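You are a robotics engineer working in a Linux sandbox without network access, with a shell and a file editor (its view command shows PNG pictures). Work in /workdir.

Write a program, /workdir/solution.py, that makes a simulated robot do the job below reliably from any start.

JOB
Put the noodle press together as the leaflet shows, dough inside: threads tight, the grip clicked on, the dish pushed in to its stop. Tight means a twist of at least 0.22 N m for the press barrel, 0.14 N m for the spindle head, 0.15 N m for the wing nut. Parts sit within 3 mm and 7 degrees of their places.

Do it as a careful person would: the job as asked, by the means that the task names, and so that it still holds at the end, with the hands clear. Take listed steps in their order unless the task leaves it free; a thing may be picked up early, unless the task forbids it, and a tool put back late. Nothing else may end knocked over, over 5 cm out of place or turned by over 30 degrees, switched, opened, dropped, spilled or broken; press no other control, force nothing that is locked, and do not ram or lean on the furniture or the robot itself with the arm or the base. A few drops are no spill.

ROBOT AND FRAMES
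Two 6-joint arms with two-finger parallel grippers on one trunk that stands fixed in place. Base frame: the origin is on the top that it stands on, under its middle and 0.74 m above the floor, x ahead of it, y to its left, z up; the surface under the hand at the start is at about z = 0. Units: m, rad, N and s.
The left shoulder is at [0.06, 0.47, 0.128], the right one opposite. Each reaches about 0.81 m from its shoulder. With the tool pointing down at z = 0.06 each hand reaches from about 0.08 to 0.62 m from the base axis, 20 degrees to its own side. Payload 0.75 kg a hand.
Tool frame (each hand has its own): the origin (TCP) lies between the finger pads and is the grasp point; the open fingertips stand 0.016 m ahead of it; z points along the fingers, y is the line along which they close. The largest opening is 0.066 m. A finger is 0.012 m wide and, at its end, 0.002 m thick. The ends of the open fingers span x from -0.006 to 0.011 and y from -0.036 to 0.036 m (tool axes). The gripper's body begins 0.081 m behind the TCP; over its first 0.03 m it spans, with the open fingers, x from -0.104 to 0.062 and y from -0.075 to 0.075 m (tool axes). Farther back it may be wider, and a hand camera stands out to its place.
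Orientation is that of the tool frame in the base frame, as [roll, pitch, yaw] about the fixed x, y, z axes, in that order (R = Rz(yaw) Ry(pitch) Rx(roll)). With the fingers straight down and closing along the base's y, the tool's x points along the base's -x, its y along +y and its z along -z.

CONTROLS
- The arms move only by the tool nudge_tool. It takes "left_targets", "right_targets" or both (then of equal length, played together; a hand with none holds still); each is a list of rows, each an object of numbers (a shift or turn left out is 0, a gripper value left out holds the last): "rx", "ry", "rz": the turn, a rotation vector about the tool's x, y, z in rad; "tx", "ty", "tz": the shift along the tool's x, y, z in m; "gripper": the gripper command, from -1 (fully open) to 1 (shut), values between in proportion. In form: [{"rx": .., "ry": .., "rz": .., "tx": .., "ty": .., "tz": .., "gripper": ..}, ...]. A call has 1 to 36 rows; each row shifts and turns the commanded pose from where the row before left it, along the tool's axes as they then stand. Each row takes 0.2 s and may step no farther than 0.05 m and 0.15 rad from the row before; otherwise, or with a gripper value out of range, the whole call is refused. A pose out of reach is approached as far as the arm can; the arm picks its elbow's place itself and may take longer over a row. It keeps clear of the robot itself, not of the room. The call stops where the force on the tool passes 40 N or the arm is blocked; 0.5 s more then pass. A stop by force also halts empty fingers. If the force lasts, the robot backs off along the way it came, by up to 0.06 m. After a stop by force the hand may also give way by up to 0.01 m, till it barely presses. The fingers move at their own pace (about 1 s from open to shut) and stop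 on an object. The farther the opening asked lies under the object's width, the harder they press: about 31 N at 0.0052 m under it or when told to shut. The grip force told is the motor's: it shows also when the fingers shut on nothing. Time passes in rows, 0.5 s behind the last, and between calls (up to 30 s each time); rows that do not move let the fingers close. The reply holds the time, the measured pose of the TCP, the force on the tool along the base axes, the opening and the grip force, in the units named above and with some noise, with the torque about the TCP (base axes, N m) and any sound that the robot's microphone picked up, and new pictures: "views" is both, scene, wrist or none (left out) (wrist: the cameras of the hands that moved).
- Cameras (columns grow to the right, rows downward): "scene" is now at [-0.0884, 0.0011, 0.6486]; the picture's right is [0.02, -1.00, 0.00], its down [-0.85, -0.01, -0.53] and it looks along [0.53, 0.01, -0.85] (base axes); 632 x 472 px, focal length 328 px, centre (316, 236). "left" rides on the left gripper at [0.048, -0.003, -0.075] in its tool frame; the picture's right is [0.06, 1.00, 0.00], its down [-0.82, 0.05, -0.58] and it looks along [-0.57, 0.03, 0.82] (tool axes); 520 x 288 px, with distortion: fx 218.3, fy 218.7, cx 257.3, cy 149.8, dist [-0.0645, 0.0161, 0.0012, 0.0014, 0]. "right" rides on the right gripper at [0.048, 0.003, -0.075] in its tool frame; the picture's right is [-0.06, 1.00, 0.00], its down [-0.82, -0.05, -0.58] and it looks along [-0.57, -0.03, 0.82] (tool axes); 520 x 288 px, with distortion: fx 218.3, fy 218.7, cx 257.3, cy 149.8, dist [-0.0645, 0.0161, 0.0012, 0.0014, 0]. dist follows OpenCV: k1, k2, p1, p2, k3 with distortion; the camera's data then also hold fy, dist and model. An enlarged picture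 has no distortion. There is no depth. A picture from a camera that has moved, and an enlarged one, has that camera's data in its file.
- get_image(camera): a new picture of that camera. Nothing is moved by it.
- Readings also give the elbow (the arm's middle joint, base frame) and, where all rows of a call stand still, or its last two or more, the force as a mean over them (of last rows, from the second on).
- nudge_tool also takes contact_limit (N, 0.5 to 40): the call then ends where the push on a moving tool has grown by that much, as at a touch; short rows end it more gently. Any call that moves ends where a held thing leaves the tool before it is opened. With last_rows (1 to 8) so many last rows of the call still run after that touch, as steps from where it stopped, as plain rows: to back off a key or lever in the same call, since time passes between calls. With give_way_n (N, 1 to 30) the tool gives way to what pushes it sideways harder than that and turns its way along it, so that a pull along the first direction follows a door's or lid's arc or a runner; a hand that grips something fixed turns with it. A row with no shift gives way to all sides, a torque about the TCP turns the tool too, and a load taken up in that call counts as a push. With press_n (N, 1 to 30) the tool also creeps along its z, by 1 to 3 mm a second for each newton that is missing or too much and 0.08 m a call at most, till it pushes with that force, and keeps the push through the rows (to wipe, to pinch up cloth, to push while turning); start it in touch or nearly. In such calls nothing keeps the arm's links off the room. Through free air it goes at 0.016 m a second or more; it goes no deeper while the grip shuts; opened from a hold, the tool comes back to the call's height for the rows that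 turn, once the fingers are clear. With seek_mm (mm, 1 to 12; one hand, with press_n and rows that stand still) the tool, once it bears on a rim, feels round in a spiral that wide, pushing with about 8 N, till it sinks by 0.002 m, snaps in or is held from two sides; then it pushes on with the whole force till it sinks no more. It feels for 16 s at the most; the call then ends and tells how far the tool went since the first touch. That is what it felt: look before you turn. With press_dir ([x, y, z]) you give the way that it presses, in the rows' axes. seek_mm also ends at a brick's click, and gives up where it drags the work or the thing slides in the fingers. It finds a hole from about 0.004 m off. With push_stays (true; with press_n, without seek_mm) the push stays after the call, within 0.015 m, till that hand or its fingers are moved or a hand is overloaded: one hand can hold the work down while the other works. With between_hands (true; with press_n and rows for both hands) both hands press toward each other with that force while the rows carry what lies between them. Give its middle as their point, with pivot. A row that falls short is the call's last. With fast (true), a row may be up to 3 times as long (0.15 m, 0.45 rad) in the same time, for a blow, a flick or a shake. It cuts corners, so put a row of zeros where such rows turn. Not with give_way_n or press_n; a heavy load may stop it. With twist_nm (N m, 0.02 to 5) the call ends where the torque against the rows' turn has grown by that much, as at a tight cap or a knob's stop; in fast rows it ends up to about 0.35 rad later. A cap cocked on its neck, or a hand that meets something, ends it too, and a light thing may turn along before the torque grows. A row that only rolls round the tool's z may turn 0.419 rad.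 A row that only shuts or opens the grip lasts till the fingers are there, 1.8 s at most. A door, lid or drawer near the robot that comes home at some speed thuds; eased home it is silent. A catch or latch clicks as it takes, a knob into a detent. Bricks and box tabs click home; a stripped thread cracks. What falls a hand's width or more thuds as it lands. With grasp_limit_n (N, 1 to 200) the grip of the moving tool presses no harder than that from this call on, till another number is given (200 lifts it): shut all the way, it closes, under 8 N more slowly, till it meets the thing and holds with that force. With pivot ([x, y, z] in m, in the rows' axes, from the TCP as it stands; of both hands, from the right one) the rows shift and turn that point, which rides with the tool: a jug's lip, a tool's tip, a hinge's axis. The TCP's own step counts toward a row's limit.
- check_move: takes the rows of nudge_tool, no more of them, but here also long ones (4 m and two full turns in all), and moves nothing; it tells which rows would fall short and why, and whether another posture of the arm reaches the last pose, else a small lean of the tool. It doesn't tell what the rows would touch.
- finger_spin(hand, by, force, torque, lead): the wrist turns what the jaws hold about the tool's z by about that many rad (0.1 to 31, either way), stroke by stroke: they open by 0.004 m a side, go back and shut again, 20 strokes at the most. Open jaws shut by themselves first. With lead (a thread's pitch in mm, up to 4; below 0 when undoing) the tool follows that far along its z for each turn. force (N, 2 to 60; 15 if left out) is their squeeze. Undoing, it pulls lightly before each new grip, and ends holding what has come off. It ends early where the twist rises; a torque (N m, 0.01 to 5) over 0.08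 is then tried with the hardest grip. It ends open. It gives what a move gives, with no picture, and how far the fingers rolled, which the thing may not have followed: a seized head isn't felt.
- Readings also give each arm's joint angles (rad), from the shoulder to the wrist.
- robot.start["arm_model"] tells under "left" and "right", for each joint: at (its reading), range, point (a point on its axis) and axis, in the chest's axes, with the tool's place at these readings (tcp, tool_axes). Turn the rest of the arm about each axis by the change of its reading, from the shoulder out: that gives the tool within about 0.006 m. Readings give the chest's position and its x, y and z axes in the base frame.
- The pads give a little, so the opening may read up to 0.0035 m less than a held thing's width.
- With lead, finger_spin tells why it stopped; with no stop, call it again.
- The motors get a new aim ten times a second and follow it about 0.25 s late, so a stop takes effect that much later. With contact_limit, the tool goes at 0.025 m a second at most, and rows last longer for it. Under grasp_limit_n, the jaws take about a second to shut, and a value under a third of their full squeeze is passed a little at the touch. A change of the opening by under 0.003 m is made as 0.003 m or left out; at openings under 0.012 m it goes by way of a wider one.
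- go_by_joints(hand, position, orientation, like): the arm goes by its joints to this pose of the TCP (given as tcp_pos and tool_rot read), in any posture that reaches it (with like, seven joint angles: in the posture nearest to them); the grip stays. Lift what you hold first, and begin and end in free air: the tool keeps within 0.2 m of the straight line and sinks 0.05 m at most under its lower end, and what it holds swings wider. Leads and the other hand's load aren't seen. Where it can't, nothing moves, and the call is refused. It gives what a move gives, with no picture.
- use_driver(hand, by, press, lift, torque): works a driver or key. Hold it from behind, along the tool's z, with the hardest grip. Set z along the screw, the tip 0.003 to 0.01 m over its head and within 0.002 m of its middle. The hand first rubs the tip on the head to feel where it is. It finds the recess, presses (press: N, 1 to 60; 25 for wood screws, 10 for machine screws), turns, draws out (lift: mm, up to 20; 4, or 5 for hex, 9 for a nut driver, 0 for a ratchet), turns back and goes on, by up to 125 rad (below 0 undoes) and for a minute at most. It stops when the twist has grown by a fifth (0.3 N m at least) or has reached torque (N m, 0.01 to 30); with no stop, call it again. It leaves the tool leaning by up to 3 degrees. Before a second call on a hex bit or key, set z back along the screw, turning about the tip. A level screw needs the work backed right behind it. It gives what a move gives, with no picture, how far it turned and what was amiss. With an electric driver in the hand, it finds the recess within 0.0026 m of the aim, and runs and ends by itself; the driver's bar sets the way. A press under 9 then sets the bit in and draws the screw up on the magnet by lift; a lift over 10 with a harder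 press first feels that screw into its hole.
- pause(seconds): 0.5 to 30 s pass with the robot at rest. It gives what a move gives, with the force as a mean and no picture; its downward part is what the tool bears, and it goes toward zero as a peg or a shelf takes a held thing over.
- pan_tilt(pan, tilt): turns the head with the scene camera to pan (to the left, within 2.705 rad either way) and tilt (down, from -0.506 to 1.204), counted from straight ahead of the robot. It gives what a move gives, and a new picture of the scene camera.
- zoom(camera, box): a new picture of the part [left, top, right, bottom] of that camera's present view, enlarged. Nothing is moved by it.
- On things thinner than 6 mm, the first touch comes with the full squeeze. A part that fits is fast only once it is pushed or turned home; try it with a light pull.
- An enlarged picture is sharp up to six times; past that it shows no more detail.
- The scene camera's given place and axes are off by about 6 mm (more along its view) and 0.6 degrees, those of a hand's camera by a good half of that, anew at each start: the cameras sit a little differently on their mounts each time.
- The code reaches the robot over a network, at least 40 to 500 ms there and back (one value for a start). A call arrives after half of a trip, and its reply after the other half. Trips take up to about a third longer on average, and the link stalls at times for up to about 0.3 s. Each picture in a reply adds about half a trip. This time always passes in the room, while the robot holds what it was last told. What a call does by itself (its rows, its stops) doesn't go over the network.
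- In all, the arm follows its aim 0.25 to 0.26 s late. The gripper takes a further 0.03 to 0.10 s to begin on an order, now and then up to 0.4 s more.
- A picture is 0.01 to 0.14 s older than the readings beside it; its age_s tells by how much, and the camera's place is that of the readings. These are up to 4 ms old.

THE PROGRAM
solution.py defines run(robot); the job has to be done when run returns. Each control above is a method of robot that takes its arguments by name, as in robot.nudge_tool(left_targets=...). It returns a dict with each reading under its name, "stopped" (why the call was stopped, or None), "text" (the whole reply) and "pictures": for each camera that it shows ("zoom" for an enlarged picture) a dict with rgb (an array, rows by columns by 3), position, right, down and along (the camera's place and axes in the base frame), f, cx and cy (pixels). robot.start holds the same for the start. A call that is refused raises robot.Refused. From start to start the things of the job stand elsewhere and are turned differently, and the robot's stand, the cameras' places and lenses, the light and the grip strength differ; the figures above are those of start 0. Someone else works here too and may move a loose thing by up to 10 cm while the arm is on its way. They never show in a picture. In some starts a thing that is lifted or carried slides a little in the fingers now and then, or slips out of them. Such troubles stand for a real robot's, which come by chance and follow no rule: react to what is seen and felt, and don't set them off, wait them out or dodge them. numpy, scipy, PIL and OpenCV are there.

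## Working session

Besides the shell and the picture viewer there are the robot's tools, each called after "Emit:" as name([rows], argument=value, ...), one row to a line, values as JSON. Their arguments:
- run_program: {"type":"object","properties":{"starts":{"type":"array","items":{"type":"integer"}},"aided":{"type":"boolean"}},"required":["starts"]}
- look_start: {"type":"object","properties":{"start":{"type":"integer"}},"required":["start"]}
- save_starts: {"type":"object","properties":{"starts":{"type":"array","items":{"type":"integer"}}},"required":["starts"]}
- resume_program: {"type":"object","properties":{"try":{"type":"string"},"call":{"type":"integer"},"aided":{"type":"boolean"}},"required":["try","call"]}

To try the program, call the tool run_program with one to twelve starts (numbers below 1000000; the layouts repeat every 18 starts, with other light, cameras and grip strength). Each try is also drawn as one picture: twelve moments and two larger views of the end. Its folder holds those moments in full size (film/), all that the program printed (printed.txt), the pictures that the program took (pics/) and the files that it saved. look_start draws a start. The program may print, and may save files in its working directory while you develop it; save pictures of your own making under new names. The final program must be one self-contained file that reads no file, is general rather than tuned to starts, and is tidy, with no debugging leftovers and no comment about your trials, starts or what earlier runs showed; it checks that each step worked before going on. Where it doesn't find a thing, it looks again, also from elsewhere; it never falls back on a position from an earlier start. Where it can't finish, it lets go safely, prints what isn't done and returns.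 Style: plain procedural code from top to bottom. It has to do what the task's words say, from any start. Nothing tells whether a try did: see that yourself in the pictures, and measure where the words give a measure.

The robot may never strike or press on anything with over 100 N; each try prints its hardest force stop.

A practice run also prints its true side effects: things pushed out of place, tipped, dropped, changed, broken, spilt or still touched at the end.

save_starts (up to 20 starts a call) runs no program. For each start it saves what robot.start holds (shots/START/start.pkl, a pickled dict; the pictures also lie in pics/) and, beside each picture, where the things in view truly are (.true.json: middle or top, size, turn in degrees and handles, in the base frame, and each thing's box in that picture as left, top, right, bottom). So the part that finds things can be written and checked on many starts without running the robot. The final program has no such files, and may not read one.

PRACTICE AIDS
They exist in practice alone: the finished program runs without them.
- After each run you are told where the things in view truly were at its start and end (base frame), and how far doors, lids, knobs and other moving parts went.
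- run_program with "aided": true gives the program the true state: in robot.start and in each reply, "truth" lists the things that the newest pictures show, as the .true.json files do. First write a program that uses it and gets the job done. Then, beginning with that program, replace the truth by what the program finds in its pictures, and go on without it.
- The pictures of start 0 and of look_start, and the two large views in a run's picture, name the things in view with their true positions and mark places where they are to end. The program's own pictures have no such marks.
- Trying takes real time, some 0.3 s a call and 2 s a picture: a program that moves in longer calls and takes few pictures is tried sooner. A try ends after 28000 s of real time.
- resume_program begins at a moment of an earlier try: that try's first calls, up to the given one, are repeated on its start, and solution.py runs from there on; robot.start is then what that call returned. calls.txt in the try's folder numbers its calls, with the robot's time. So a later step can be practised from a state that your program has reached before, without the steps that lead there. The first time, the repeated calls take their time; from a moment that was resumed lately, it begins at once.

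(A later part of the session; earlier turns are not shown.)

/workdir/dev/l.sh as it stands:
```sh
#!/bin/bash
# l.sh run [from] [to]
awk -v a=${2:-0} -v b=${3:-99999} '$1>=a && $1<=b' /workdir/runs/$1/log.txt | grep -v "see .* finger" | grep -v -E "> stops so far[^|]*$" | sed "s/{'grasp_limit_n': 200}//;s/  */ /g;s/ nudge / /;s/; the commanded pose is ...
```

```bash
cd /workdir; sed -n 1,330p src/i_steps.py
```

```text
# ---------------------------------------------------------------- planning the way onto the press

# What each part goes on; then, in mm in that thing's frame, the x of its axis
# and the heights at which it enters, is let go, and sits in the end.
SEATS = {"die": ("stand", 0, 57, 55, 52.2), "barrel": ("stand", 0, 63, 52, 45), "dough": ("barrel", 0, 76, 53, 17),
         "head": ("barrel", 0, 76, 64.6, 58), "crank": ("head", 0, 83, 54.4, 54.4), "nut": ("head", 0, 83, 76.2, 69),
         "grip": ("crank", 57.2, 35, 17.5, 15), "dish": ("stand", 24.2, 8.5, 8.5, 8.5)}
# The threads' pitch (mm), their length in turns and the twist that makes them tight (N m).
THREADS = {"barrel": (4, 2, 0.22), "head": (3, 2, 0.14), "nut": (1.25, 6, 0.15)}
WRIST_FRICTION = 0.15
# How far the fingers may lean from a part's axis as they put it on, in degrees.
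SLANTS = {"die": 45, "barrel": 110, "dough": 45, "head": 110, "crank": 30, "nut": 110, "grip": 110, "dish": 30}
DISH_ENTRY = 106
DISH_BULK = bulk_of([SHAPES["dish"]["points"] / MM])
ALL_ROUND = np.arange(0, 360, 20) * DEG


def seat_of(name, height, yaw=0.0):
    """The part's pose upright on its axis at this height (mm), turned against what it goes on."""
    base, x, entry = SEATS[name][:3]
    place = carry(pose_of(base), [x * MM, 0, entry * MM]) + (height - entry) * MM * UP
    return shift(*place) @ about_z(yaw_of(pose_of(base)) + yaw)


def lane_at(x, height, yaw, dip=0.0):
    """The dish's pose on its way under the bridge, in mm along the stand and over its plate, nose down by dip."""
    return pose_of("stand") @ shift(x * MM, 0, (SEATS["dish"][2] + height) * MM) @ about_y(-dip * DEG) @ about_z(yaw)


def way_in(name, yaw):
    """The part's poses over its entry, at its entry and where it is let go."""
    _, x, entry, release, _ = SEATS[name]
    if name == "dish":
        return [lane_at(DISH_ENTRY, 25, yaw), lane_at(DISH_ENTRY, 0, yaw), lane_at(x, 0, yaw)]
    return [seat_of(name, height, yaw) for height in (entry + 15, entry, release)]


def misfit_of(name):
    """How far a part is from its place: in mm to the side and upward, and in degrees of tilt."""
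    base, x, _, _, height = SEATS[name]
    local = inverse(pose_of(base)) @ pose_of(name)
    side = np.hypot(local[0, 3] / MM - x, local[1, 3] / MM)
    return side, local[2, 3] / MM - height, angle_between(local[:3, 2], UP) / DEG


def best_yaw(name, hand, hold, yaws):
    """The cheapest of these turns of a part, held with the tool at this pose in its frame: (cost, yaw)."""
    ways = [(yaw, [frame @ hold for frame in way_in(name, yaw)]) for yaw in yaws]
    eases = [min(slack_of(joints_for(hand, tool)) for tool in tools) for _, tools in ways]
    best = (np.inf, None)
    for index in np.argsort(eases)[::-1]:
        yaw, tools = ways[index]
        cost = 3 * max(0, 0.4 - eases[index])
        if eases[index] < 0.02 or cost >= best[0] - 0.05:
            break
        retreat = [tool for tool in way_to(tools[-1])[:2] if name == "dish" and joints_for(hand, tool) is not None]
        fingers, body = room_for(hand, name, tools + retreat, min(OPEN, (HOLDS[name][1] + 18) * MM))
        if name == "dish":
            around = obstacles(("stand", "beige", "blue", *SEATS))
            body = min(body, room(way_in(name, yaw)[1], DISH_BULK, around) - 6 * MM)
        cost += max(0, 1 - fingers / (6 * MM)) + max(0, 1 - body / (25 * MM)) + RANDOM.uniform(0, link["variety"] / 2)
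        if fingers > 0 and body > 6 * MM and cost < best[0]:
            best = (cost, yaw)
    return best


def readiness(name, yaws):
    """The hands that can put the part on, and a function that lists their grasps for it at a given pose."""
    costs, tilts = {}, TILTS[np.abs(TILTS) < (SLANTS[name] + 1) * DEG]

    def grasps_for(hand, frame):
        grasps = []
        for grasp in grasps_of(name, frame, tilts):
            key = (hand, grasp["tilt"] if name in ROUND else grasp["pose"].tobytes())
            if key not in costs:
                costs[key] = best_yaw(name, hand, grasp["pose"], yaws)[0] + 0.7 * abs(grasp["tilt"])
            grasps.append({**grasp, "cost": costs[key]})
        return [grasp for grasp in grasps if np.isfinite(grasp["cost"])]

    def ready(frame):
        options = [option for hand in hands for option in picks(name, frame, grasps_for(hand, frame), [hand], 8)]
        return sorted(options, key=lambda option: option["cost"])

    hands = [hand for hand in SIDE if grasps_for(hand, np.eye(4))]
    if not hands:
        raise Setback(f"no arm can put the {name} on")
    return hands, ready


def dish_cost(hand):
    grasps = grasps_of("dish", np.eye(4), np.array([0, 15, -15, 30, -30]) * DEG)
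    return min(best_yaw("dish", hand, grasp["pose"], [0])[0] + abs(grasp["tilt"])
               for grasp in grasps if grasp["pose"][0, 3] > 0)


def thumb_pose():
    """The hand that presses the grip home, the pose with its shut fingertips over the grip, and its ease."""
    top, tips = seat_of("grip", SEATS["grip"][3] + 44), DOWN @ shift(x=-2.6 * MM, z=-16 * MM)
    options = [(hand, top @ about_z(yaw) @ about_y(lean) @ tips, lean)
               for hand in SIDE for yaw in ALL_ROUND for lean in (0, 10 * DEG)]
    return max([(hand, tool, min(slack_of(joints_for(hand, tool)), 0.35) - lean) for hand, tool, lean in options],
               key=lambda option: option[2])


def crank_yaws():
    """The crank's ways onto its square that leave the most room for the grip and the dish."""
    def later_cost():
        holds = [grasp_at(HOLDS["grip"][0], 0, tilt * DEG) for tilt in (0, 55, -55)]
        grip = min(best_yaw("grip", hand, hold, ALL_ROUND)[0] + (hand != nearest_hand("grip"))
                   for hand in SIDE for hold in holds)
        dish = supposing({"grip": seat_of("grip", SEATS["grip"][4])},
                         lambda: min(dish_cost(hand) + (hand != nearest_hand("dish")) for hand in SIDE))
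        return min(grip, 9) + min(dish, 9) - 5 * thumb_pose()[2]

    yaws = np.arange(4) * np.pi / 2
    costs = np.array([supposing({"crank": seat_of("crank", SEATS["crank"][4], yaw)}, later_cost) for yaw in yaws])
    return yaws[costs <= costs.min() + 0.4]


def nearest_hand(name):
    return "left" if pose_of(name)[1, 3] > 0 else "right"


# ---------------------------------------------------------------- bringing the stand within reach

PLATE = np.array([(x, y, 0) for x in np.linspace(-55.8, 100.4, 9) for y in np.linspace(-65.6, 65.6, 7)]) * MM
# The highest that the tool comes over the ring with each part (m).
TOOL_HEIGHTS = {"die": 0.09, "barrel": 0.135, "dough": 0.177, "head": 0.16, "crank": 0.205, "nut": 0.225, "grip": 0.21}


def swept(goal):
    """Points on the table that the stand passes over on its way to the goal."""
    frames = [pose_of("stand"), *line_between(pose_of("stand"), goal)[::-3]]
    return np.vstack([carry(frame, PLATE) for frame in frames])


def board_gap(points):
    """The distance from the points to the nearest board; below zero where they overlap."""
    return min([(np.abs(carry(inverse(pose_of(name)), points)[:, :2]) - SHAPES[name]["points"][:, :2].max(0))
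                .max(1).min() for name in ("beige", "blue") if name in things], default=1.0)


def loose_parts():
    return [name for name in SEATS if things[name]["on"] is None]


def in_the_way(goal):
    """The parts on the stand's way, or too near the goal to be taken once the press stands there."""
    lane, names = swept(goal)[:, None, :2], []
    for name in loose_parts():
        points = points_of(name)[::7, :2]
        distances = np.linalg.norm(lane - points, axis=2).min(1)
        if (np.linalg.norm(points - goal[:2, 3], axis=1).min() < (0.115 if name in ("crank", "dish", "nut") else 0.08)
                or distances.min() < min(0.025, distances[:len(PLATE)].min() - 2 * MM)):
            names.append(name)
    return names


def reach_costs(name, goal):
    """For each hand, how hard the part is to put on with the stand at the goal, passing it over included."""
    costs, upright_reach = {}, np.sqrt(0.57 ** 2 - (TOOL_HEIGHTS[name] + HAND - shoulder("left")[2]) ** 2)
    for hand in SIDE:
        beyond = max(0, np.linalg.norm((goal[:3, 3] - shoulder(hand))[:2]) - upright_reach)
        passing = np.linalg.norm((pose_of(name)[:3, 3] - shoulder(hand))[:2]) > 0.55 and hand != nearest_hand(name)
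        costs[hand] = 3 * beyond + passing if beyond < HAND * np.sin(min(SLANTS[name], 50) * DEG) else np.inf
    return costs


def pull_for(goal):
    """A grasp on the stand that reaches to the goal, with the fingers closing along the way; or None."""
    frame, riders = pose_of("stand"), dict.fromkeys(set(SEATS) - set(loose_parts()))
    hold, tilts = ("collar", [45, 50, -45, -50]) if "barrel" in riders else ("stand", [0, 15, -15, 22, -22])
    way, grasps = unit((goal - frame)[:3, 3]), grasps_of(hold, frame, np.array(tilts) * DEG)
    grasps = [{**grasp, "cost": 1 - abs((frame @ grasp["pose"])[:3, 1] @ way) + abs(grasp["tilt"])} for grasp in grasps
              if abs((frame @ grasp["pose"])[:3, 1] @ way) > 0.6]
    for grasp in picks("stand", frame, grasps, SIDE):
        hand, tools = grasp["hand"], [step @ grasp["pose"] for step in line_between(frame, goal)[::-4]]
        if (min(ease_of(hand, way_to(tool)) for tool in tools) > 0
                and supposing(riders, room_for, hand, "stand", tools, OPEN)[1] > 0.01):
            return grasp
    return None


def best_stand_pose():
    """Where the stand serves best, counting the arms' reach and the parts that have to be moved or passed over."""
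    frame, options = pose_of("stand"), []
    least_gap = min(board_gap(carry(frame, PLATE)), 15 * MM)
    places = [(x, y) for x in np.arange(0.2, 0.43, 0.015) for y in np.arange(-0.2, 0.2, 0.0125)]
    for x, y in [frame[:2, 3]] + [place for place in places if np.linalg.norm(place - frame[:2, 3]) > 0.02]:
        ease = max(slack_of(joints_for(hand, pose(DOWN, [x, y, TOOL_HEIGHTS["nut"]]))) for hand in SIDE)
        if ease < 0.08:
            continue
        cost = 6 * max(0, 0.3 - ease) + sum(min(reach_costs(name, shift(x, y)).values())
                                            for name in loose_parts() if name in TOOL_HEIGHTS)
        for turned in (0, 20 * DEG, -20 * DEG):
            goal = shift(x, y, frame[2, 3]) @ about_z(yaw_of(frame) + turned)
            far, squeeze = gap(frame, goal)[0], least_gap - board_gap(swept(goal))
            if squeeze < 25 * MM and (not turned or far > 0.08):
                options.append((cost + 70 * max(0, squeeze) + 0.7 * (far > MM) + 2 * far + abs(turned), goal))
    best = (np.inf, None)
    for cost, goal in sorted(options, key=lambda option: option[0]):
        if cost >= best[0] - 0.6:
            break
        cost += 0.7 * len(in_the_way(goal))
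        if cost < best[0] - 0.6:
            built = {**dict.fromkeys(SEATS), "stand": goal, "barrel": goal @ shift(z=0.045), "head": goal @ shift(z=0.103)}
            cost += min(supposing(built, dish_cost, hand) + 1.5 * (hand != nearest_hand("dish")) for hand in SIDE)
            if cost < best[0] and (gap(frame, goal)[0] < MM or pull_for(goal)):
                best = (cost, goal)
    if best[1] is None:
        raise Setback("there is no good place for the stand")
    return best[1]


def clear_away(name, goal):
    costs = reach_costs(name, goal) if name in TOOL_HEIGHTS else {nearest_hand(name): 0}
    hands, tilts = [min(costs, key=costs.get)], TILTS[np.abs(TILTS) < (SLANTS[name] + 1) * DEG]
    move_on(name, hands, lambda frame: picks(name, frame, grasps_of(name, frame, tilts), hands, 1))


def drag_stand(goal):
    """Slides the stand over the table, aiming beyond the goal by as much as the arm gives."""
    grasp = pull_for(goal)
    if grasp is None:
        raise Setback("no arm can pull the stand")
    take("stand", grasp)
    aim = tool_for("stand", shift(z=3 * MM) @ goal)
    for _ in range(4):
        glide(grasp["hand"], aim, touching=True)
        left = (goal - pose_of("stand"))[:2, 3]
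        if np.linalg.norm(left) < 4 * MM:
            break
        aim = shift(*0.75 * left.clip(-0.04, 0.04)) @ aim
    let_go("stand", None, 1, 1)
    believe("stand", resting("stand", pose_of("stand")), None, [3, 3, 0.3], [0.1, 0.1, 3])
    if not spot("stand", grasp["hand"], [3, 3, 0], [0, 0, 2]):
        link["missed"] = "stand"
        raise Setback("the stand did not follow the hand")


def place_stand():
    """Brings the stand to where the arms can work on it, unless it still stands where it was brought."""
    for _ in range(4):
        if "placed" in link and gap(link["placed"], pose_of("stand"))[0] < 0.012:
            return
        goal = best_stand_pose()
        zone = np.vstack([circle(radius, 0) for radius in (50, 90)]) * MM + goal[:3, 3]
        link["reserved"] = np.vstack([zone, swept(goal)])[:, :2]
        for _ in range(10):
            for name in in_the_way(goal)[:1]:
                clear_away(name, goal)
        if gap(goal, pose_of("stand"))[0] > 2 * MM:
            drag_stand(goal)
            review()
        link["placed"] = goal
    raise Setback("the stand does not get to its place")


# ---------------------------------------------------------------- putting parts on

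def bring(name, yaws):
    """Fetches the part and holds it over its entry; returns its turn."""
    fetch(name, *readiness(name, yaws))
    hand = carrier_of(name)
    yaw = best_yaw(name, hand, inverse(things[name]["local"]), yaws)[1]
    if yaw is None:
        raise Setback(f"the {name} cannot be put on as it is held")
    travel(hand, tool_for(name, way_in(name, yaw)[0]))
    check_hold(name)
    return yaw


def line_up(name, place):
    """Holds the part at the pose that the function gives, and looks at it and the press."""
    hand, base = carrier_of(name), SEATS[name][0]
    press = {"stand"} | {other for other in things if things[other]["on"] in things}
    settle(hand, tool_for(name, place()), MM, 3)
    seen = look(hand, np.vstack([points_of(name, 0.015), place()[:3, 3] - 0.025 * UP]))
    if name not in seen:
        check_hold(name)
    if base == "crank" and base not in seen:
        spot(base, hand, 0.5, 2)
    if not press & seen.keys() and not press & look("scene", points_of("stand", 0.05)).keys() and name != "dish":
        link["missed"] = "stand"
        raise Setback("the stand is not where it was")


def lower(name, yaws):
    """Brings the part and lowers it along its axis till it bears on the press.

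    Where it catches, the next tries are turned a little and lie nearer or farther along the camera's line of sight.
    """
    yaw, (_, _, entry, release, seat) = bring(name, yaws), SEATS[name]
    hand, lowest = carrier_of(name), release - (0 if name in ("die", "dough") else 4)
    sight = unit((pose_of(name) - camera_of(hand)[0])[:3, 3] * [1, 1, 0])

    def place(height):
        return shift(*1.7 * MM * offset * sight) @ seat_of(name, height, yaw + 3 * DEG * offset)

    for attempt, offset in enumerate((0, 0, 1, -1, 2, -2)):
        line_up(name, lambda: place(entry + 8))
        if attempt:
            doubt(name, 0.7, 0.5)
            look("scene", points_of(name, 0.04))
        line_up(name, lambda: place(entry + 4))
        settle(hand, tool_for(name, place(entry + 3)))
        for height in np.linspace(entry + 3, lowest, int((entry + 3 - lowest) / 6) + 2)[1:]:
            glide(hand, tool_for(name, place(height)), touching=True)
        check_hold(name)
        if seat + misfit_of(name)[1] < release + 4:
            return
    raise Setback(f"the {name} does not go in")


def release_on(name):
    """Lets the part go on the press and looks how it sits."""
    hand, (base, _, _, release, seat) = carrier_of(name), SEATS[name]
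    let_go(name, base, 1, 1, 0.035)
    yaw = yaw_of(pose_of(name)) - yaw_of(pose_of(base))
    believe(name, seat_of(name, seat if name == "die" else release, yaw), base, [0.7, 0.7, 1], 1.5)
    return spot(name, hand, [0.7, 0.7, 1], 1)


def require(name, good):
    """Has the part looked at again unless it sits well."""
    if not good:
        link["missed"] = name
        raise Setback(f"the {name} does not seem to sit in its place")
```

```bash
cd /workdir; sed -n 331,613p src/i_steps.py; cat src/j_run.py
```

```text
def seated(name, highest=3.0, steepest=6.5):
    side, up, tilt = misfit_of(name)
    return side < 2.8 and -3.5 < up < highest and tilt < steepest


def mounted(name):
    """Whether the part sits as it should before it is fastened; the crank droops till then."""
    return seated(name, 6, 9) if name == "crank" else seated(name, 3 if name in ("die", "dish") else 11)


def put_on(name, yaws=ALL_ROUND):
    """Sets a part on the press, unless it is there already."""
    if things[name]["on"] is None and not mounted(name):
        lower(name, yaws)
        require(name, release_on(name) and mounted(name))
    reattach(name, SEATS[name][0], 0.7, 1)


def dough_is_inside():
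    """Whether the far edge of the dough's top shows through the barrel's mouth, at its proper depth."""
    before = pose_of("dough")
    believe("dough", seat_of("dough", SEATS["dough"][4]), "barrel", 0.5, 0.5)
    look("scene", points_of("barrel", 0.02))
    view, frame = snapshot("scene", points_of("barrel")), pose_of("barrel")
    pixels = project(view, carry(frame, circle(19.5, 54) * MM))
    mouth = carry(frame, [0, 0, 75 * MM])
    shown = np.linalg.norm(on_plane(view, pixels, mouth[2]) - mouth, axis=1) < 20 * MM
    normals = unit(np.roll(pixels, 1, 0) - np.roll(pixels, -1, 0))[:, ::-1] * [1, -1]
    offsets, strengths = edges_across(view, pixels[shown], normals[shown], 6)
    log("dough score", (strengths * np.exp(-0.5 * (offsets / 3) ** 2)).max(1).mean())
    if (strengths * np.exp(-0.5 * (offsets / 3) ** 2)).max(1).mean() > 0.2:
        return True
    believe("dough", before, None, [1, 1, 5], 4)
    return False


def put_dough():
    if pose_of("dough")[2, 3] > 0.045 and dough_is_inside():
        return
    lower("dough", ALL_ROUND)
    hand = carrier_of("dough")
    let_go("dough", None, [1, 1, 5], 4, 0.035)
    park(hand)
    if not dough_is_inside() and (spot("dough", "scene", [0.5, 0.5, 3], 2) or locate(survey(), "dough")):
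        raise Setback("the dough is not down in the barrel")
    believe("dough", seat_of("dough", SEATS["dough"][4]), "barrel", 0.5, 0.5)


def find_square(hand):
    """Turns the head's frame to the square on its spindle, as the hand's camera shows it from two sides."""
    scores, angles = 0, np.arange(90) * DEG
    for side in (0, -0.4 * np.sign(roll_of(hand))):
        glide(hand, pose_of(hand) @ about_z(side))
        if not spot("head", hand, 0.2, 0.2):
            raise Setback("the head is not where it was")
        view = snapshot(hand, carry(pose_of("head"), [[0, 0, 0.045], [0, 0, 0.08]]))
        stud = {"model": {**SHAPES["head"], "hulls": SHAPES["head"]["hulls"][-1:]}, "pose": pose_of("head")}
        outlines = [outline(view, {"model": SQUARE, "pose": stud["pose"] @ about_z(angle)}, [stud], 3.0)[1:]
                    for angle in angles]
        edges = [edges_across(view, pixels, normals, 4) for pixels, normals in outlines]
        scores += np.array([(np.sqrt(strengths) * np.exp(-0.5 * (offsets / 1.8) ** 2)).max(1).mean()
                            for offsets, strengths in edges])
    believe("head", pose_of("head") @ about_z(angles[np.argmax(scores)]), "barrel", 0.3, 0.3)


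def put_crank():
    if pose_of("crank")[2, 3] < 0.1:
        grasp = turning_grasp("head", SIDE, 0.0)
        set_jaws(grasp["hand"], OPEN)
        travel(grasp["hand"], way_to(grasp["tool"])[0])
        find_square(grasp["hand"])
    put_on("crank", crank_yaws())


def press_grip():
    """Presses on the grip's top with the shut fingertips, harder and harder till it snaps home."""
    hand, tool, _ = thumb_pose()
    set_jaws(hand, 0)
    travel(hand, tool)
    if not spot("grip", hand, 0.3, 0.3):
        link["missed"] = "grip"
        raise Setback("the grip is not where it was")
    over = carry(pose_of("grip"), [0, 0, 38 * MM]) - carry(tool, [2.6 * MM, 0, 16 * MM])
    settle(hand, shift(*over) @ tool, MM)
    replies = (press_down(hand, force, 2) for force in (4, 12, 16, 20, 24, 27, 30))
    link["clicked"] = any(sound in reply["text"] for reply in replies for sound in ("snap", "click"))
    press_down(hand, 1, 4)
    withdraw(hand, 0.03 * UP)
    park(hand)


def put_grip():
    put_on("grip")
    if not link["clicked"]:
        press_grip()
    require("grip", spot("grip", "scene", [0.5, 0.5, 2], 1) and seated("grip"))
    if not link["clicked"]:
        raise Setback("the grip did not click")


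def dish_way_left():
    """How far the dish is from its stop, in mm."""
    return (inverse(pose_of("stand")) @ pose_of("dish"))[0, 3] / MM - SEATS["dish"][1]


def dish_is_home():
    return seated("dish") and misfit_of("dish")[0] < 2.3 and dish_way_left() < 1.5


def dish_in_lane():
    side, up, _ = misfit_of("dish")
    return side < DISH_ENTRY - SEATS["dish"][1] and abs(up) < 4 and abs(pose_of("dish")[:3, 0] @ pose_of("stand")[:3, 0]) > 0.9


def slide_dish(yaw):
    """Slides the held dish to just before the stop; where it catches, it is drawn back and held more nose down."""
    hand = carrier_of("dish")
    for dip in (0, 3, 6):
        for left in np.arange(7, dish_way_left() - 4, 12)[::-1]:
            glide(hand, tool_for("dish", lane_at(SEATS["dish"][1] + left, 1.5 + dip / 2, yaw, dip)), touching=True)
            if dish_way_left() > left + 6:
                break
        else:
            return
        glide(hand, tool_for("dish", lane_at(DISH_ENTRY + 4, 4, yaw)))
        check_hold("dish")
        look("scene", points_of("stand", 0.05))
    raise Setback("the dish catches on the bridge")


def put_dish():
    """Holds the dish by its rim and slides it under the bridge, aiming a little beyond the stop."""
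    if dish_is_home():
        return
    if dish_in_lane():
        options = picks("dish", pose_of("dish"), grasps_of("dish", pose_of("dish"), TILTS[np.abs(TILTS) < 0.6]), SIDE)
        if not options:
            raise Setback("no arm can get at the dish")
        take("dish", options[0])
        yaw = np.pi * (pose_of("dish")[:3, 0] @ pose_of("stand")[:3, 0] < 0)
    else:
        yaw = bring("dish", [0, np.pi])
        for height in (10, 3):
            line_up("dish", lambda: lane_at(DISH_ENTRY, height, yaw))
    hand, stop = carrier_of("dish"), SEATS["dish"][1]
    slide_dish(yaw)
    line_up("dish", lambda: lane_at(stop + 7, 1.5, yaw))
    settle(hand, tool_for("dish", lane_at(stop + 3, 1, yaw)), MM, 5)
    glide(hand, tool_for("dish", lane_at(stop - 3, 0.5, yaw)), touching=True)
    settle(hand, tool_for("dish", lane_at(stop + np.clip(dish_way_left(), -1.5, 0) - 0.3, 0.5, yaw)), MM, 6)
    let_go("dish", "stand", 1, 1, 0.035)
    local = things["dish"]["local"]
    believe("dish", lane_at(local[0, 3] / MM, 0, 0) @ shift(y=local[1, 3]) @ about_z(yaw_of(local)), "stand", 0.2, 0.2)
    seen = spot("dish", hand, [1.5, 1.5, 0], [0, 0, 2])
    park(hand)
    require("dish", max(seen, spot("dish", "scene", [0.7, 0.7, 0], [0, 0, 1])) and dish_is_home())


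# ---------------------------------------------------------------- screwing

def roll_of(hand, joints=None):
    """The wrist's roll; it grows as the tool turns a thread tight."""
    return -SIDE[hand] * (arms[hand]["joints"] if joints is None else joints)[5]


def roll(hand, angle, step, sink=0.0, **options):
    """Turns the tool about its axis while it sinks along it; returns the reply and the angle that it turned."""
    arm, count, before = arms[hand], int(abs(angle) / step - 0.01) + 1, roll_of(hand)
    reply = call("nudge_tool", **{hand + "_targets": [{"rz": angle / count, "tz": sink / count}] * count}, **options)
    aim = backward(hand, forward(hand, arm["aim"]) @ about_z(angle) @ shift(z=sink))
    arm["aim"] = arm["joints"] if reply["stopped"] or aim is None else aim
    return reply, roll_of(hand) - before


def twist_in(reply, hand):
    """The twist with which the wrist turns a thread, less its own friction."""
    return reply[hand + "_wrist_torque"][2] - WRIST_FRICTION


def on_axis(name):
    """The part's pose at its present height and turn, but upright on its axis."""
    base, _, _, release, seat = SEATS[name]
    height = np.clip(seat + misfit_of(name)[1], seat, release + 1.5 * (name in THREADS))
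    return seat_of(name, height, yaw_of(pose_of(name)) - yaw_of(pose_of(base)))


def turning_grasp(name, hands, wanted=-2.7):
    """A grasp along the part's axis, with the wrist's roll near the wanted one; on the nut just behind its wings."""
    point, width, force = HOLDS["hub" if name == "nut" else name]
    azimuths = np.array([-18, -9, 0, 162, 171, 180]) * DEG if name == "nut" else np.arange(0, 6.28, 0.1)
    options = []
    for hand in hands:
        for azimuth in azimuths:
            tool = on_axis(name) @ grasp_at(point, azimuth) @ shift(x=PINCH[0])
            ease = ease_of(hand, way_to(tool))
            if ease > -0.05:
                options.append({"hand": hand, "tool": tool, "pose": inverse(pose_of(name)) @ tool, "force": force,
                                "cost": abs(roll_of(hand, joints_for(hand, tool)) - wanted) - 3 * min(ease, 0.25),
                                "width": width * MM, "open": min(OPEN, (HOLDS[name][1] + 16) * MM)})
    if not options:
        raise Setback(f"no arm can turn the {name}")
    return min(options, key=lambda option: option["cost"])


def find_wings(camera):
    """Turns the nut's frame to its wings as the camera shows them."""
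    view = snapshot(camera, points_of("nut", 0.02))
    wander, fingers = np.diag(spread(1.5, [0.5, 0.5, 4]) ** 2), fingers_of(camera) if camera in SIDE else []
    bodies = [{**body_of("nut"), "pose": on_axis("nut") @ about_z(yaw)} for yaw in np.arange(-90, 90, 10) * DEG]
    best = max(bodies, key=lambda body: guesses(view, [body], wander, fingers, 560)[0][0])
    believe("nut", best["pose"], "head", [0.7, 0.7, 1.5], [1, 1, 5])


def tighten(hand, twist):
    """Turns on in small steps till the wrist bears this twist or turns freely; tells whether it came to the twist."""
    felt = []
    while len(felt) < 110 and roll_of(hand) < 2.95 and (len(felt) < 12 or max(felt[-8:]) > 0.05):
        felt.append(twist_in(roll(hand, 0.008, 1)[0], hand))
        if felt[-1] > twist:
            return True
    return False


def stroke(name, hand):
    """Turns the held part on as far as the wrist goes, slowly near the thread's end; tells whether it met a stop."""
    pitch, turns, _ = THREADS[name]
    while roll_of(hand) < 2.6:
        free = 2 * np.pi * turns - 0.9 - link["turned"]
        angle = min(2.75 - roll_of(hand), free if free > 0.2 else 1, 5)
        reply, done = roll(hand, angle, 0.15 if free > 0.2 else 0.03, angle * pitch * MM / (2 * np.pi), twist_nm=0.15)
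        link["turned"] += done
        if reply["stopped"] or twist_in(reply, hand) > 0.12:
            return True
        if done < angle / 2:
            raise Setback(f"the {hand} wrist does not turn")
    return False


def screw(name):
    """Turns the part down its thread stroke by stroke, and tightens it."""
    _, turns, tight = THREADS[name]
    grasp, margin = turning_grasp(name, SIDE), 2.0
    hand, base = grasp["hand"], SEATS[name][0]
    approach(name, grasp)
    for _ in range(2 * turns + 8):
        grasp = turning_grasp(name, [hand])
        back = roll_of(hand, joints_for(hand, grasp["tool"])) - roll_of(hand)
        if abs(back) > 0.3:
            roll(hand, back, 0.35)
        settle(hand, grasp["tool"], MM, 3)
        pinch(name, grasp, 0, grasp["force"])
        if link["turned"] < 3:
            glide(hand, shift(z=-3 * MM) @ pose_of(hand), touching=True)
        stopped = stroke(name, hand)
        cocked = stopped and link["turned"] < np.pi * turns and misfit_of(name)[1] > 3
        if cocked:
            link["turned"] = max(0, link["turned"] + roll(hand, max(-2.0, -2.8 - roll_of(hand)), 0.1)[1])
        firm = stopped and not cocked and tighten(hand, margin * tight)
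        believe(name, on_axis(name), base, [0.5, 0.5, 1.5], [1, 1, 3])
        set_jaws(hand, grasp["open"])
        if name == "nut" and link["turned"] > 2 * np.pi * (turns - 0.5) or name == "nut" and stopped:
            find_wings(hand)
        if not spot(name, hand, [0.3, 0.3, 1], [0.5, 0.5, 2]):
            link["missed"] = name
            raise Setback(f"the {name} is not to be seen on its thread")
        log("screw", name, round(link["turned"], 2), stopped, firm, f1(misfit_of(name)))
        if firm and seated(name):
            withdraw(hand, 0.03 * UP)
            return
        if stopped:
            margin = max(margin - 0.2, 1.5)
    raise Setback(f"the {name} does not get tight")


def screw_on(name):
    """Puts a part on its thread and screws it tight; the nut then draws the drooping crank level."""
    put_on(name)
    screw(name)
    link["turned"] = 0.0
    if name == "nut":
        believe("crank", on_axis("crank"), "head", 0.5, [1, 1, 4])


# ---------------------------------------------------------------- looking round and recovering

def locate(views, name):
    """Searches the views for a thing; if it is not found, what was believed of it stands."""
    riders = {other: things.pop(other) for other in SEATS if name == "stand" and things.get(other, {}).get("on")}
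    before = pose_of(name) if name in things else None
    found = find(views, name)
    if not found and before is not None:
        believe(name, before, None, [2, 2, 0.5], 2)
    things.update(riders)
    return found


def search(name):
    """Looks for a thing with the hands' cameras, from several places."""
    for x, y, heading in ((0.2, 0.12, -10), (0.3, 0.3, -60), (0.3, 0.3, 40), (0.28, 0.2, -140), (0.3, 0.4, 150)):
        for hand, side in SIDE.items():
            travel(hand, shift(x, side * y, 0.23) @ about_z(side * heading * DEG) @ DOWN)
            look(hand)
            views = [snapshot(hand)]
            if "palette" not in lenses[hand]:
                lenses[hand]["palette"] = palette_of(views)
            if locate(views, name):
                withdraw(hand, 0.06 * unit((pose_of(name) - pose_of(hand))[:3, 3]) + 0.03 * pose_of(hand)[:3, 1])
                if spot(name, hand, 2, 3) > 0.6:
                    return True
                del things[name]
    return False


def review_mounted(views, name):
    """Decides whether a doubtful part sits on its seat, sits askew where it was last seen, or is gone from there."""
    base, options = SEATS[name][0], []
    for frame, odds in ((pose_of(name), 0), (on_axis(name), 0.04)):
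        believe(name, frame, base, 0.5, 1)
        if name == "nut" and odds:
            find_wings("scene")
        options.append((spot(name, "scene", [0.7, 0.7, 1.5], 2) + odds, pose_of(name)))
    score, frame = max(options, key=lambda option: option[0])
    believe(name, frame, base, 0.7, 1.5)
    if score < 0.55 and (locate(views, name) or score < 0.45 and search(name)):
        return
    believe(name, frame, base, 0.7, 1.5)
    if not mounted(name) and link["turned"] < np.pi:
        reattach(name, None, 1, 1)


def review():
    """Takes the arms out of the way and makes sure where all loose things are."""
    for hand in SIDE:
        park(hand)
    views, seen, missed = survey(), {}, link.pop("missed", None)
    for view in views:
        seen |= observe(view, [body_of(name) for name in things if name != "leaflet"])
    on_press = missed in SEATS and missed in things and (things[missed]["on"] or pose_of(missed)[2, 3] > 0.045)
    for name in SHAPES:
        loose = name in things and name != "leaflet" and things[name]["on"] is None
        if name == missed and on_press:
            review_mounted(views, name)
        elif name not in things or loose and (name == missed or not (name in seen or spot(name, "scene", 1.5, 2))):
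            if not locate(views, name) and name == missed and name != "stand":
                del things[name]
    for name in ("stand", *SEATS):
        if name not in things and not locate(views, name) and not search(name):
            raise Setback(f"the {name} is not to be seen")


def calibrate():
    """Looks at the table from several postures, which tells the filter each arm's errors."""
    for hand, side in SIDE.items():
        for x, y, z, heading, tilt in ((0.22, 0.2, 0.2, -20, 0), (0.25, 0.3, 0.2, -70, 15), (0.3, 0.15, 0.18, 30, -15),
                                       (0.22, 0.1, 0.16, 0, 0)):
            travel(hand, shift(x, side * y, z) @ about_z(side * heading * DEG) @ about_y(tilt * DEG) @ DOWN)
            look(hand)


def put_away(name):
    """Lowers a held part near where it was taken till it touches, however it now sits in the fingers."""
    hand = carrier_of(name)
    picked, spots = arms[hand]["picked"], free_spots(name)
    height = -carry(pose(picked) @ things[name]["local"], SHAPES[name]["points"])[:, 2].min()
    costs = np.linalg.norm(spots[:, :2] - picked[:2, 3], axis=1) - 3 * np.minimum(spots[:, 3], 0.05)
    withdraw(hand, 0.04 * UP, 0.6)
    for x, y, z, _ in spots[np.argsort(costs)][:60]:
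        for heading in np.array([0, 60, -60, 120, -120, 180]) * DEG:
            tool = shift(x, y, z + max(height, 0.017)) @ about_z(heading) @ pose(picked)
            tools = [shift(z=0.055) @ tool, tool]
            if ease_of(hand, tools) > 0.1 and min(room_for(hand, name, tools, OPEN)) > 7 * MM:
                travel(hand, tools[0])
                glide(hand, shift(z=5 * MM) @ tool, 0.5, touching=True)
                press_down(hand, 3, 2)
                return
    raise Setback(f"there is no free place for the {name}")


def free_hands():
    """Lets go of whatever is held, and draws the open hands back."""
    for hand in SIDE:
        for name in [name for name in things if things[name]["on"] == hand]:
            if name == "stand" or name == "dish" and dish_in_lane():
                let_go(name, None, 3, 3)
                believe(name, resting(name, pose_of(name)), None, [3, 3, 0.3], [0.1, 0.1, 3])
            elif name in THREADS and seated(name, 9):
                let_go(name, SEATS[name][0], 1, 2, 0.02)
            else:
                if holds(hand) or arms[hand]["width"] > 3 * MM:
                    put_away(name)
                    set_jaws(hand, OPEN)
                del things[name]
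        if pose_of(hand)[2, 3] < 0.24:
            set_jaws(hand, min(OPEN, arms[hand]["width"] + 18 * MM))
            withdraw(hand, -0.05 * pose_of(hand)[:3, 2])


# ---------------------------------------------------------------- the job

def check_press():
    """A last look at the parts that show; a dish that has been shifted is pushed home again."""
    put_dish()
    for name in ("barrel", "head", "crank", "nut", "grip"):
        if not seated(name):
            raise Setback(f"the {name} does not sit in its place")


STEPS = {"looking round": calibrate, "the die": lambda: put_on("die"), "the barrel": lambda: screw_on("barrel"),
         "the dough": put_dough, "the head": lambda: screw_on("head"), "the crank": put_crank,
         "the wing nut": lambda: screw_on("nut"), "the grip": put_grip, "the dish": put_dish,
         "the last look": check_press}


def carry_out(title, step):
    """Does a step, starting it anew after a setback and varying it if that recurs; tells whether it got done."""
    reasons = []
    while len(reasons) < 10:
        try:
            link["variety"] = 0.05 + 0.8 * (len(reasons) - len(set(reasons)))
            if reasons:
                free_hands()
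            review()
            if step is not calibrate:
                place_stand()
            step()
            return True
        except (Setback, ValueError) as reason:
            print(f"{title}: {reason}")
            reasons.append(str(reason))
    return False


def run(robot):
    begin(robot)
    lenses["scene"]["pose"] = make_view(call("pan_tilt", pan=0.0, tilt=1.05)["pictures"]["scene"])["pose"]
    left = list(STEPS)
    while left and carry_out(left[0], STEPS[left[0]]):
        left.pop(0)
    try:
        free_hands()
        for hand in SIDE:
            park(hand)
    except Setback as reason:
        print(f"clearing the hands: {reason}")
    print("Not done: " + ", ".join(left) if left else "The noodle press is put together.")
```

```bash
cd /workdir; cat dev/h.py dev/full.py dev/replay.py dev/build.py; cat dev/t.sh; ls runs/041_start18 | head -30; grep -E "STEP|PRINT|MISFIT|  DO " runs/041_start18/log.txt | tail -n 40 | cut -c1-170
```

```text
# dev harness: logging, overlays, checkpoints
exec(open('/workdir/dev/lib.py').read())
from PIL import Image
class H: n=0; t=0; f=None; truth={}; r=None; pics=True; auto=False
def log(*a):
    if H.f is None: H.f=open('log.txt','a')
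    print('%d t%.0f'%(H.n,H.t),*a,file=H.f,flush=True)
def f1(v,k=1): return '['+' '.join('%.1f'%(x/k) for x in v)+']'
def fp(T): return f1(T[:3,3],MM)+' z'+f1(T[:2,2],DEG)+'%s yaw%.0f'%('v' if T[2,2]<0 else '^',yaw_of(T)/DEG)
_call=call
def call(control,**k):
    if H.auto and H.n: save()
    r=_call(control,**k); H.n+=1; H.t=r.get('t',H.t)
    for t in r.get('truth',[]) or []: H.truth[t['name']]=t
    if 'left_tcp_pos' in r:
        H.r=r; hs=[h for h in SIDE if h+'_targets' in k or k.get('hand')==h]
        o={a:b for a,b in k.items() if 'targets' not in a and a!='hand'}
        for h in hs:
            log(' ',h[0].upper(),control[:5],len(k.get(h+'_targets',[])),o or '',fp(pose_of(h)),'F',f1(r[h+'_ft_force']),'Mz%.2f'%r[h+'_wrist_torque'][2],'w%.1f/%.0f'%(r[h+'_width']/MM,r[h+'_finger_force']),r['stopped'] or '')
        x=[l for l in r['text'].split('\n') if l and not l.startswith(('stops so far','t:','left_','right_','left joints','right joints','chest','head pan','truth'))]
        if x and control!='pan_tilt': log('    >',' | '.join(x)[:420])
    return r
_observe=observe
def observe(view,bodies):
    e0=errors.copy(); b0=[middle_of(b) for b in bodies]; c0=camera_of(view['camera'])[0]
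    r=_observe(view,bodies); c1=camera_of(view['camera'])[0]
    if bodies:
        mv={b['name']:np.linalg.norm(carry(inverse(c1),middle_of(body_of(b['name'])))-carry(inverse(c0),m))/MM for b,m in zip(bodies,b0) if b['name'] in things}
        log('    see',view['camera'],' '.join('%s %.2f/%.1f'%(n,s,mv.get(n,0)) for n,s in r.items()) or 'NONE','cam %.1f/%.2f'%(gap(c0,c1)[0]/MM,gap(c0,c1)[1]/DEG))
    H.view=view
    return r
def overlay(view,tag=''):
    if H.pics:
        view['pose']=camera_of(view['camera'])[0]
        Image.fromarray(draw(view,occluders(view),k=1.0 if view['camera']=='scene' else 1.25)).save('v%04d%s.jpg'%(H.n,tag),quality=88)
_look=look
def look(*a,**k):
    r=_look(*a,**k); overlay(H.view); return r
def save():
    if 'table' in link and (not os.path.exists('link.pkl') or H.n%25==0): pickle.dump({k:v for k,v in link.items() if k!='robot'},open('link.pkl','wb'))
    os.makedirs('ck',exist_ok=True); pickle.dump((H.n,errors,cov,arms,lenses,things,globals().get('done')),open('ck/%d.pkl'%H.n,'wb'))
def checkpoint(tag=''): log('CHECKPOINT',tag); save()
def restore(robot,run,n):
    d='/workdir/runs/'+run
    if os.path.exists(d+'/ck%d.pkl'%n): H.n,errors[:],cov[:],l,a,le,th,dn=pickle.load(open(d+'/ck%d.pkl'%n,'rb'))
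    else: H.n,errors[:],cov[:],a,le,th,dn=pickle.load(open(d+'/ck/%d.pkl'%n,'rb')); l=pickle.load(open(d+'/link.pkl','rb'))
    link.update(l,robot=robot); arms.update(a); lenses.update(le); things.update(th)
    if dn is not None: done[:]=dn
def azim(name,yaw): return yaw*DEG-yaw_of(pose_of(name))
def rel(a,b): log('rel',a,'in',b,fp(inverse(pose_of(b))@pose_of(a)))
def state():
    for n in things: log('   ',n,things[n]['on'] or '',fp(pose_of(n)))
    for h in SIDE: log('   ',h,f1(errors[SLOTS[h]][:6],DEG),f1(errors[SLOTS[h]][6:9],MM),f1(errors[SLOTS[h]][15:18],MM),f1(errors[SLOTS[h]][18:21],DEG))
import traceback,builtins,sys
H.auto=True; H.setbacks=0; H.most=9; H.resume=None; H.stop=None
class Enough(Exception): pass
def print(*a,**k):
    if 'file' in k: return builtins.print(*a,**k)
    log('PRINT',*a); sys.exc_info()[0] is ValueError and log(traceback.format_exc()); builtins.print(H.n,'t%.0f'%H.t,*a); H.setbacks+=1
    if H.setbacks>H.most: raise Enough()
_carry_out=carry_out
def carry_out(title,*a):
    log('STEP',title)
    if title==H.stop: raise Enough()
    return _carry_out(title,*a)
def _traced(fn):
    def g(*a,**k):
        log('  DO',fn.__name__,*[x if isinstance(x,str) else '%s%+.0f c%.1f'%(x['hand'][0].upper(),x.get('tilt',0)/DEG,x['cost']) if isinstance(x,dict) else fp(x) if getattr(x,'shape',0)==(4,4) else '' for x in a])
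        return fn(*a,**k)
    g.__name__=fn.__name__; return g
for _n in ('take','set_down','drag_stand','screw','release_on','put_away','search','locate','lower','shove','review_mounted'): globals()[_n]=_traced(globals()[_n])
_require=require
def require(name,good,*a):
    log('  MISFIT',name,f1(misfit_of(name)),good); return _require(name,good,*a)
_run=run
def run(robot):
    t0=time.process_time()
    try:
        if H.resume:
            restore(robot,*H.resume[:2]); link.setdefault('reserved',np.zeros((0,2)))
            if callable(H.resume[2]): return H.resume[2]()
            left=list(STEPS); left=left[left.index(H.resume[2]):]
            while left and carry_out(left[0],STEPS[left[0]]): left.pop(0)
            free_hands()
            for h in SIDE: park(h)
        else: _run(robot)
    except Enough: pass
    except Exception:
        log(traceback.format_exc()); builtins.print(traceback.format_exc()[-700:])
    finally:
        state(); log('END cpu %.0f'%(time.process_time()-t0))
exec(open('/workdir/dev/h.py').read())
import json
H.f=sys.stdout; H.pics=False
def picture(f):
    j=json.load(open(f[:-4]+'.json')); j['rgb']=np.array(Image.open(f).convert('RGB')); return j
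def view_from(f,camera):
    v=make_view(picture(f)); v['camera']=camera; v['pose']=camera_of(camera)[0]; return v
def view_of(run,n,camera):
    """the n-th call of a run, a zoom"""
    calls=[l.split() for l in open(f'/workdir/runs/{run}/calls.txt')]
    k=sum(c[3]=='zoom' for c in calls if int(c[0])<=n)
    assert calls[n-1][3]=='zoom'
    return view_from(sorted(glob.glob(f'/workdir/runs/{run}/pics/*_zoom.png'),key=lambda f:int(f.split('/')[-1].split('_')[0]))[k-1],camera)
# build.py final | dev [extra.py]
import sys,glob
src=''.join(open(f).read() for f in sorted(glob.glob('/workdir/src/?_*.py')))
if sys.argv[1]=='final':
    open('/workdir/solution.py','w').write(src)
else:
    lib=open('/workdir/dev/lib.py').read().replace("for f in sorted(glob.glob('/workdir/src/?_*.py')): exec(compile(open(f).read(),f,'exec'))\n",'')
    h=open('/workdir/dev/h.py').read().replace("exec(open('/workdir/dev/lib.py').read())\n",'')
    extra=''.join(open(f).read() for f in ['/workdir/dev/full.py']+sys.argv[2:])
    open('/workdir/solution.py','w').write(src+'\n# ---- DEV\n'+lib+h+extra)
print(len(open('/workdir/solution.py').read().split('\n')),'lines')
#!/bin/bash
# terse log
W=${W:-170} /workdir/dev/l.sh "$@" | sed -E 's/ (blue|beige) [0-9./]*//g; s/ cam [0-9./]*$//; s/^([0-9]+) t[0-9]+/\1/; s/ Mz[-0-9.]*//; s/ F \[([-0-9]*)\.[0-9] ([-0-9]*)\.[0-9] ([-0-9]*)\.[0-9]\]/ F(\1 \2 \3)/' | grep -v -E "see (left|right|scene)$"
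calls.txt
ck
film
film.png
link.pkl
log.txt
pics
printed.txt
solution.py
v0019.jpg
v0021.jpg
v0023.jpg
v0025.jpg
v0028.jpg
v0030.jpg
v0032.jpg
v0034.jpg
v0042.jpg
v0044.jpg
v0054.jpg
v0060.jpg
v0062.jpg
v0075.jpg
v0077.jpg
v0081.jpg
v0084.jpg
v0088.jpg
v0092.jpg
v0094.jpg
v0098.jpg
363 t674   DO take nut R-70 c1.9
389 t722   DO release_on nut
393 t727   MISFIT nut [0.2 7.0 0.2] True
393 t727   DO screw nut
502 t974 STEP the grip
505 t981   DO lower grip 
505 t981   DO take grip R+110 c2.1
531 t1024   DO release_on grip
535 t1029   MISFIT grip [0.6 1.3 0.3] True
546 t1060   MISFIT grip [0.2 0.4 0.4] True
546 t1060 STEP the dish
548 t1060   DO take dish R-15 c1.9
559 t1080 PRINT the dish: the dish cannot be put on as it is held
559 t1080   DO put_away dish
569 t1098   DO locate  dish
570 t1098   DO take dish R-15 c1.9
582 t1118 PRINT the dish: the dish cannot be put on as it is held
582 t1118   DO put_away dish
592 t1136   DO locate  dish
593 t1136   DO take dish R-15 c2.5
604 t1157 PRINT the dish: the dish cannot be put on as it is held
604 t1157   DO put_away dish
614 t1177   DO locate  dish
615 t1177   DO take dish R-15 c3.7
620 t1188 PRINT the dish: the dish is not where it was
625 t1197   DO locate  dish
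626 t1197   DO take dish R-15 c3.9
636 t1215 PRINT the dish: the dish cannot be put on as it is held
636 t1215   DO put_away dish
646 t1234   DO locate  dish
647 t1234   DO take dish R-15 c4.6
657 t1252 PRINT the dish: the dish cannot be put on as it is held
657 t1252   DO put_away dish
667 t1271   DO locate  dish
668 t1271   DO take dish R-15 c6.2
681 t1294 PRINT the dish: the dish cannot be put on as it is held
681 t1294   DO put_away dish
691 t1312   DO locate  dish
692 t1312   DO take dish R-15 c6.7
704 t1334 PRINT the dish: the dish cannot be put on as it is held
```

```bash
cd /workdir; cat dev/dry.py | head -80; grep -v " ok " /tmp/fuzz0.txt | cut -c1-1200
```

```text
# dry run of the planner with perfect execution
exec(open('/workdir/dev/world.py').read())
import traceback
V=len(sys.argv)>2 and sys.argv[2]=='v'
out=[]
def drive(hand,postures,pace=1.0,touching=False,**o):
    arms[hand]['joints']=arms[hand]['aim']=postures[-1]
def dough_is_inside(): return True
def press_down(*a): return {'text':'snap'}
def set_jaws(hand,width,force=200): arms[hand]['width']=width
_pinch=pinch
def pinch(name,grasp,width,force):
    arms[grasp['hand']]['width']=arms[grasp['hand']]['held']=grasp['width']; believe(name,pose_of(name),grasp['hand'],1,1)
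def look(*a): return dict.fromkeys(things,1)
def review():
    for h in SIDE: park(h)
def find_square(hand): believe('head',pose_of('head')@about_z(RANDOM.uniform(0,1.57)),'barrel',.3,.3)
def call(c,**k): return {'text':'click','stopped':None}
def screw(name):
    g=turning_grasp(name,SIDE); out.append('[%s %.2f]'%(g['hand'][0].upper(),ease_of(g['hand'],way_to(g['tool'])))); approach(name,g); believe(name,seat_of(name,SEATS[name][4]),SEATS[name][0],1,1)
def release_on(name):
    let_go(name,SEATS[name][0],1,1,0.035); F=pose_of(name); y=yaw_of(F)-yaw_of(pose_of(SEATS[name][0]))
    believe(name,seat_of(name,SEATS[name][4 if name not in (*THREADS,'grip') else 3],y),SEATS[name][0],1,1); return True
def log(*a): pass
_take=take
def take(name,g):
    out.append('%s:%s%+.0f(%.1f)'%(name,g['hand'][0].upper(),g['tilt']/DEG,g['cost'])); _take(name,g)
_sd=set_down
def set_down(name,F):
    out.append('>(%.0f,%.0f%s)'%(*F[:2,3]/0.01,'' if F[2,2]>0.9 else ' LYING')); _sd(name,F)
_sh=shove
def shove(name):
    global glide
    g0=glide; seen=[]
    def glide(hand,goal,*a,**k): seen.append((pose_of(hand),goal,k)); g0(hand,goal,*a,**k)
    try: _sh(name)
    finally: glide=g0
    link.pop('missed',None)
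    for a,b,k in seen:
        if k.get('touching'):
            d=(b-a)[:3,3]; d=d-0.01*unit(d); believe(name,resting(name,shift(*d)@pose_of(name)),None,1,1); out.append('SHOVE(%.0f,%.0f)'%tuple(d[:2]/MM))
_ds=drag_stand
def drag_stand(goal):
    y=yaw_of(pose_of('stand')); sq=board_gap(swept(goal)); _ds(goal); out.append('>(%.0f,%.0f %+.0f gap%.0f)'%(*goal[:2,3]/MM,wrap(yaw_of(goal)-y)/DEG,sq/MM)); ims.append(topmap(330,link['reserved']))
ims=[]; labels=[]
for s in eval(sys.argv[1]):
    world(s); out.clear(); t=time.process_time(); n0=len(ims); slow=[]
    for h in SIDE: arms[h]['joints']=joints_for(h,pose(DOWN,[0.25,0.5*SIDE[h],0.28]))
    for title,step in STEPS.items():
        t1=time.process_time()
        try: review(); step is calibrate or place_stand(); step()
        except Setback as e: out.append('!!! %s: %s'%(title,e)); break
        if time.process_time()-t1>6: slow.append('%s %.0fs'%(title,time.process_time()-t1))
    if len(ims)==n0: ims.append(topmap(330))
    labels+=[str(s)]*(len(ims)-n0)
    print(s,' '.join(out).replace(' >','>'),'| %.0fs'%(time.process_time()-t),slow,flush=True)
grid(ims,'/tmp/dry%s.png'%eval(sys.argv[1])[0],3,1,labels=labels)
115 L7 {barrel@39,35 lying} {head@43,26} {crank@35,-55} stand:L-15(0.3)>(200,0 -20 gap27) die:L+0(0.0) barrel:L-55(1.6) [L 0.29] dough:L+0(0.4) {head@38,14 lying} head:L+50(0.9) [L 0.29] {crank@34,-55} crank:R+0(0.3) {nut@27,-12 lying} nut:R+90(3.1) [R 0.28] grip:R+90(1.3) !!! the grip: there is no room for the right hand !!! the grip: there is no room for the right hand !!! the grip: there is no room for the right hand !!! the grip: there is no room for the right hand FAILED | 45s
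```

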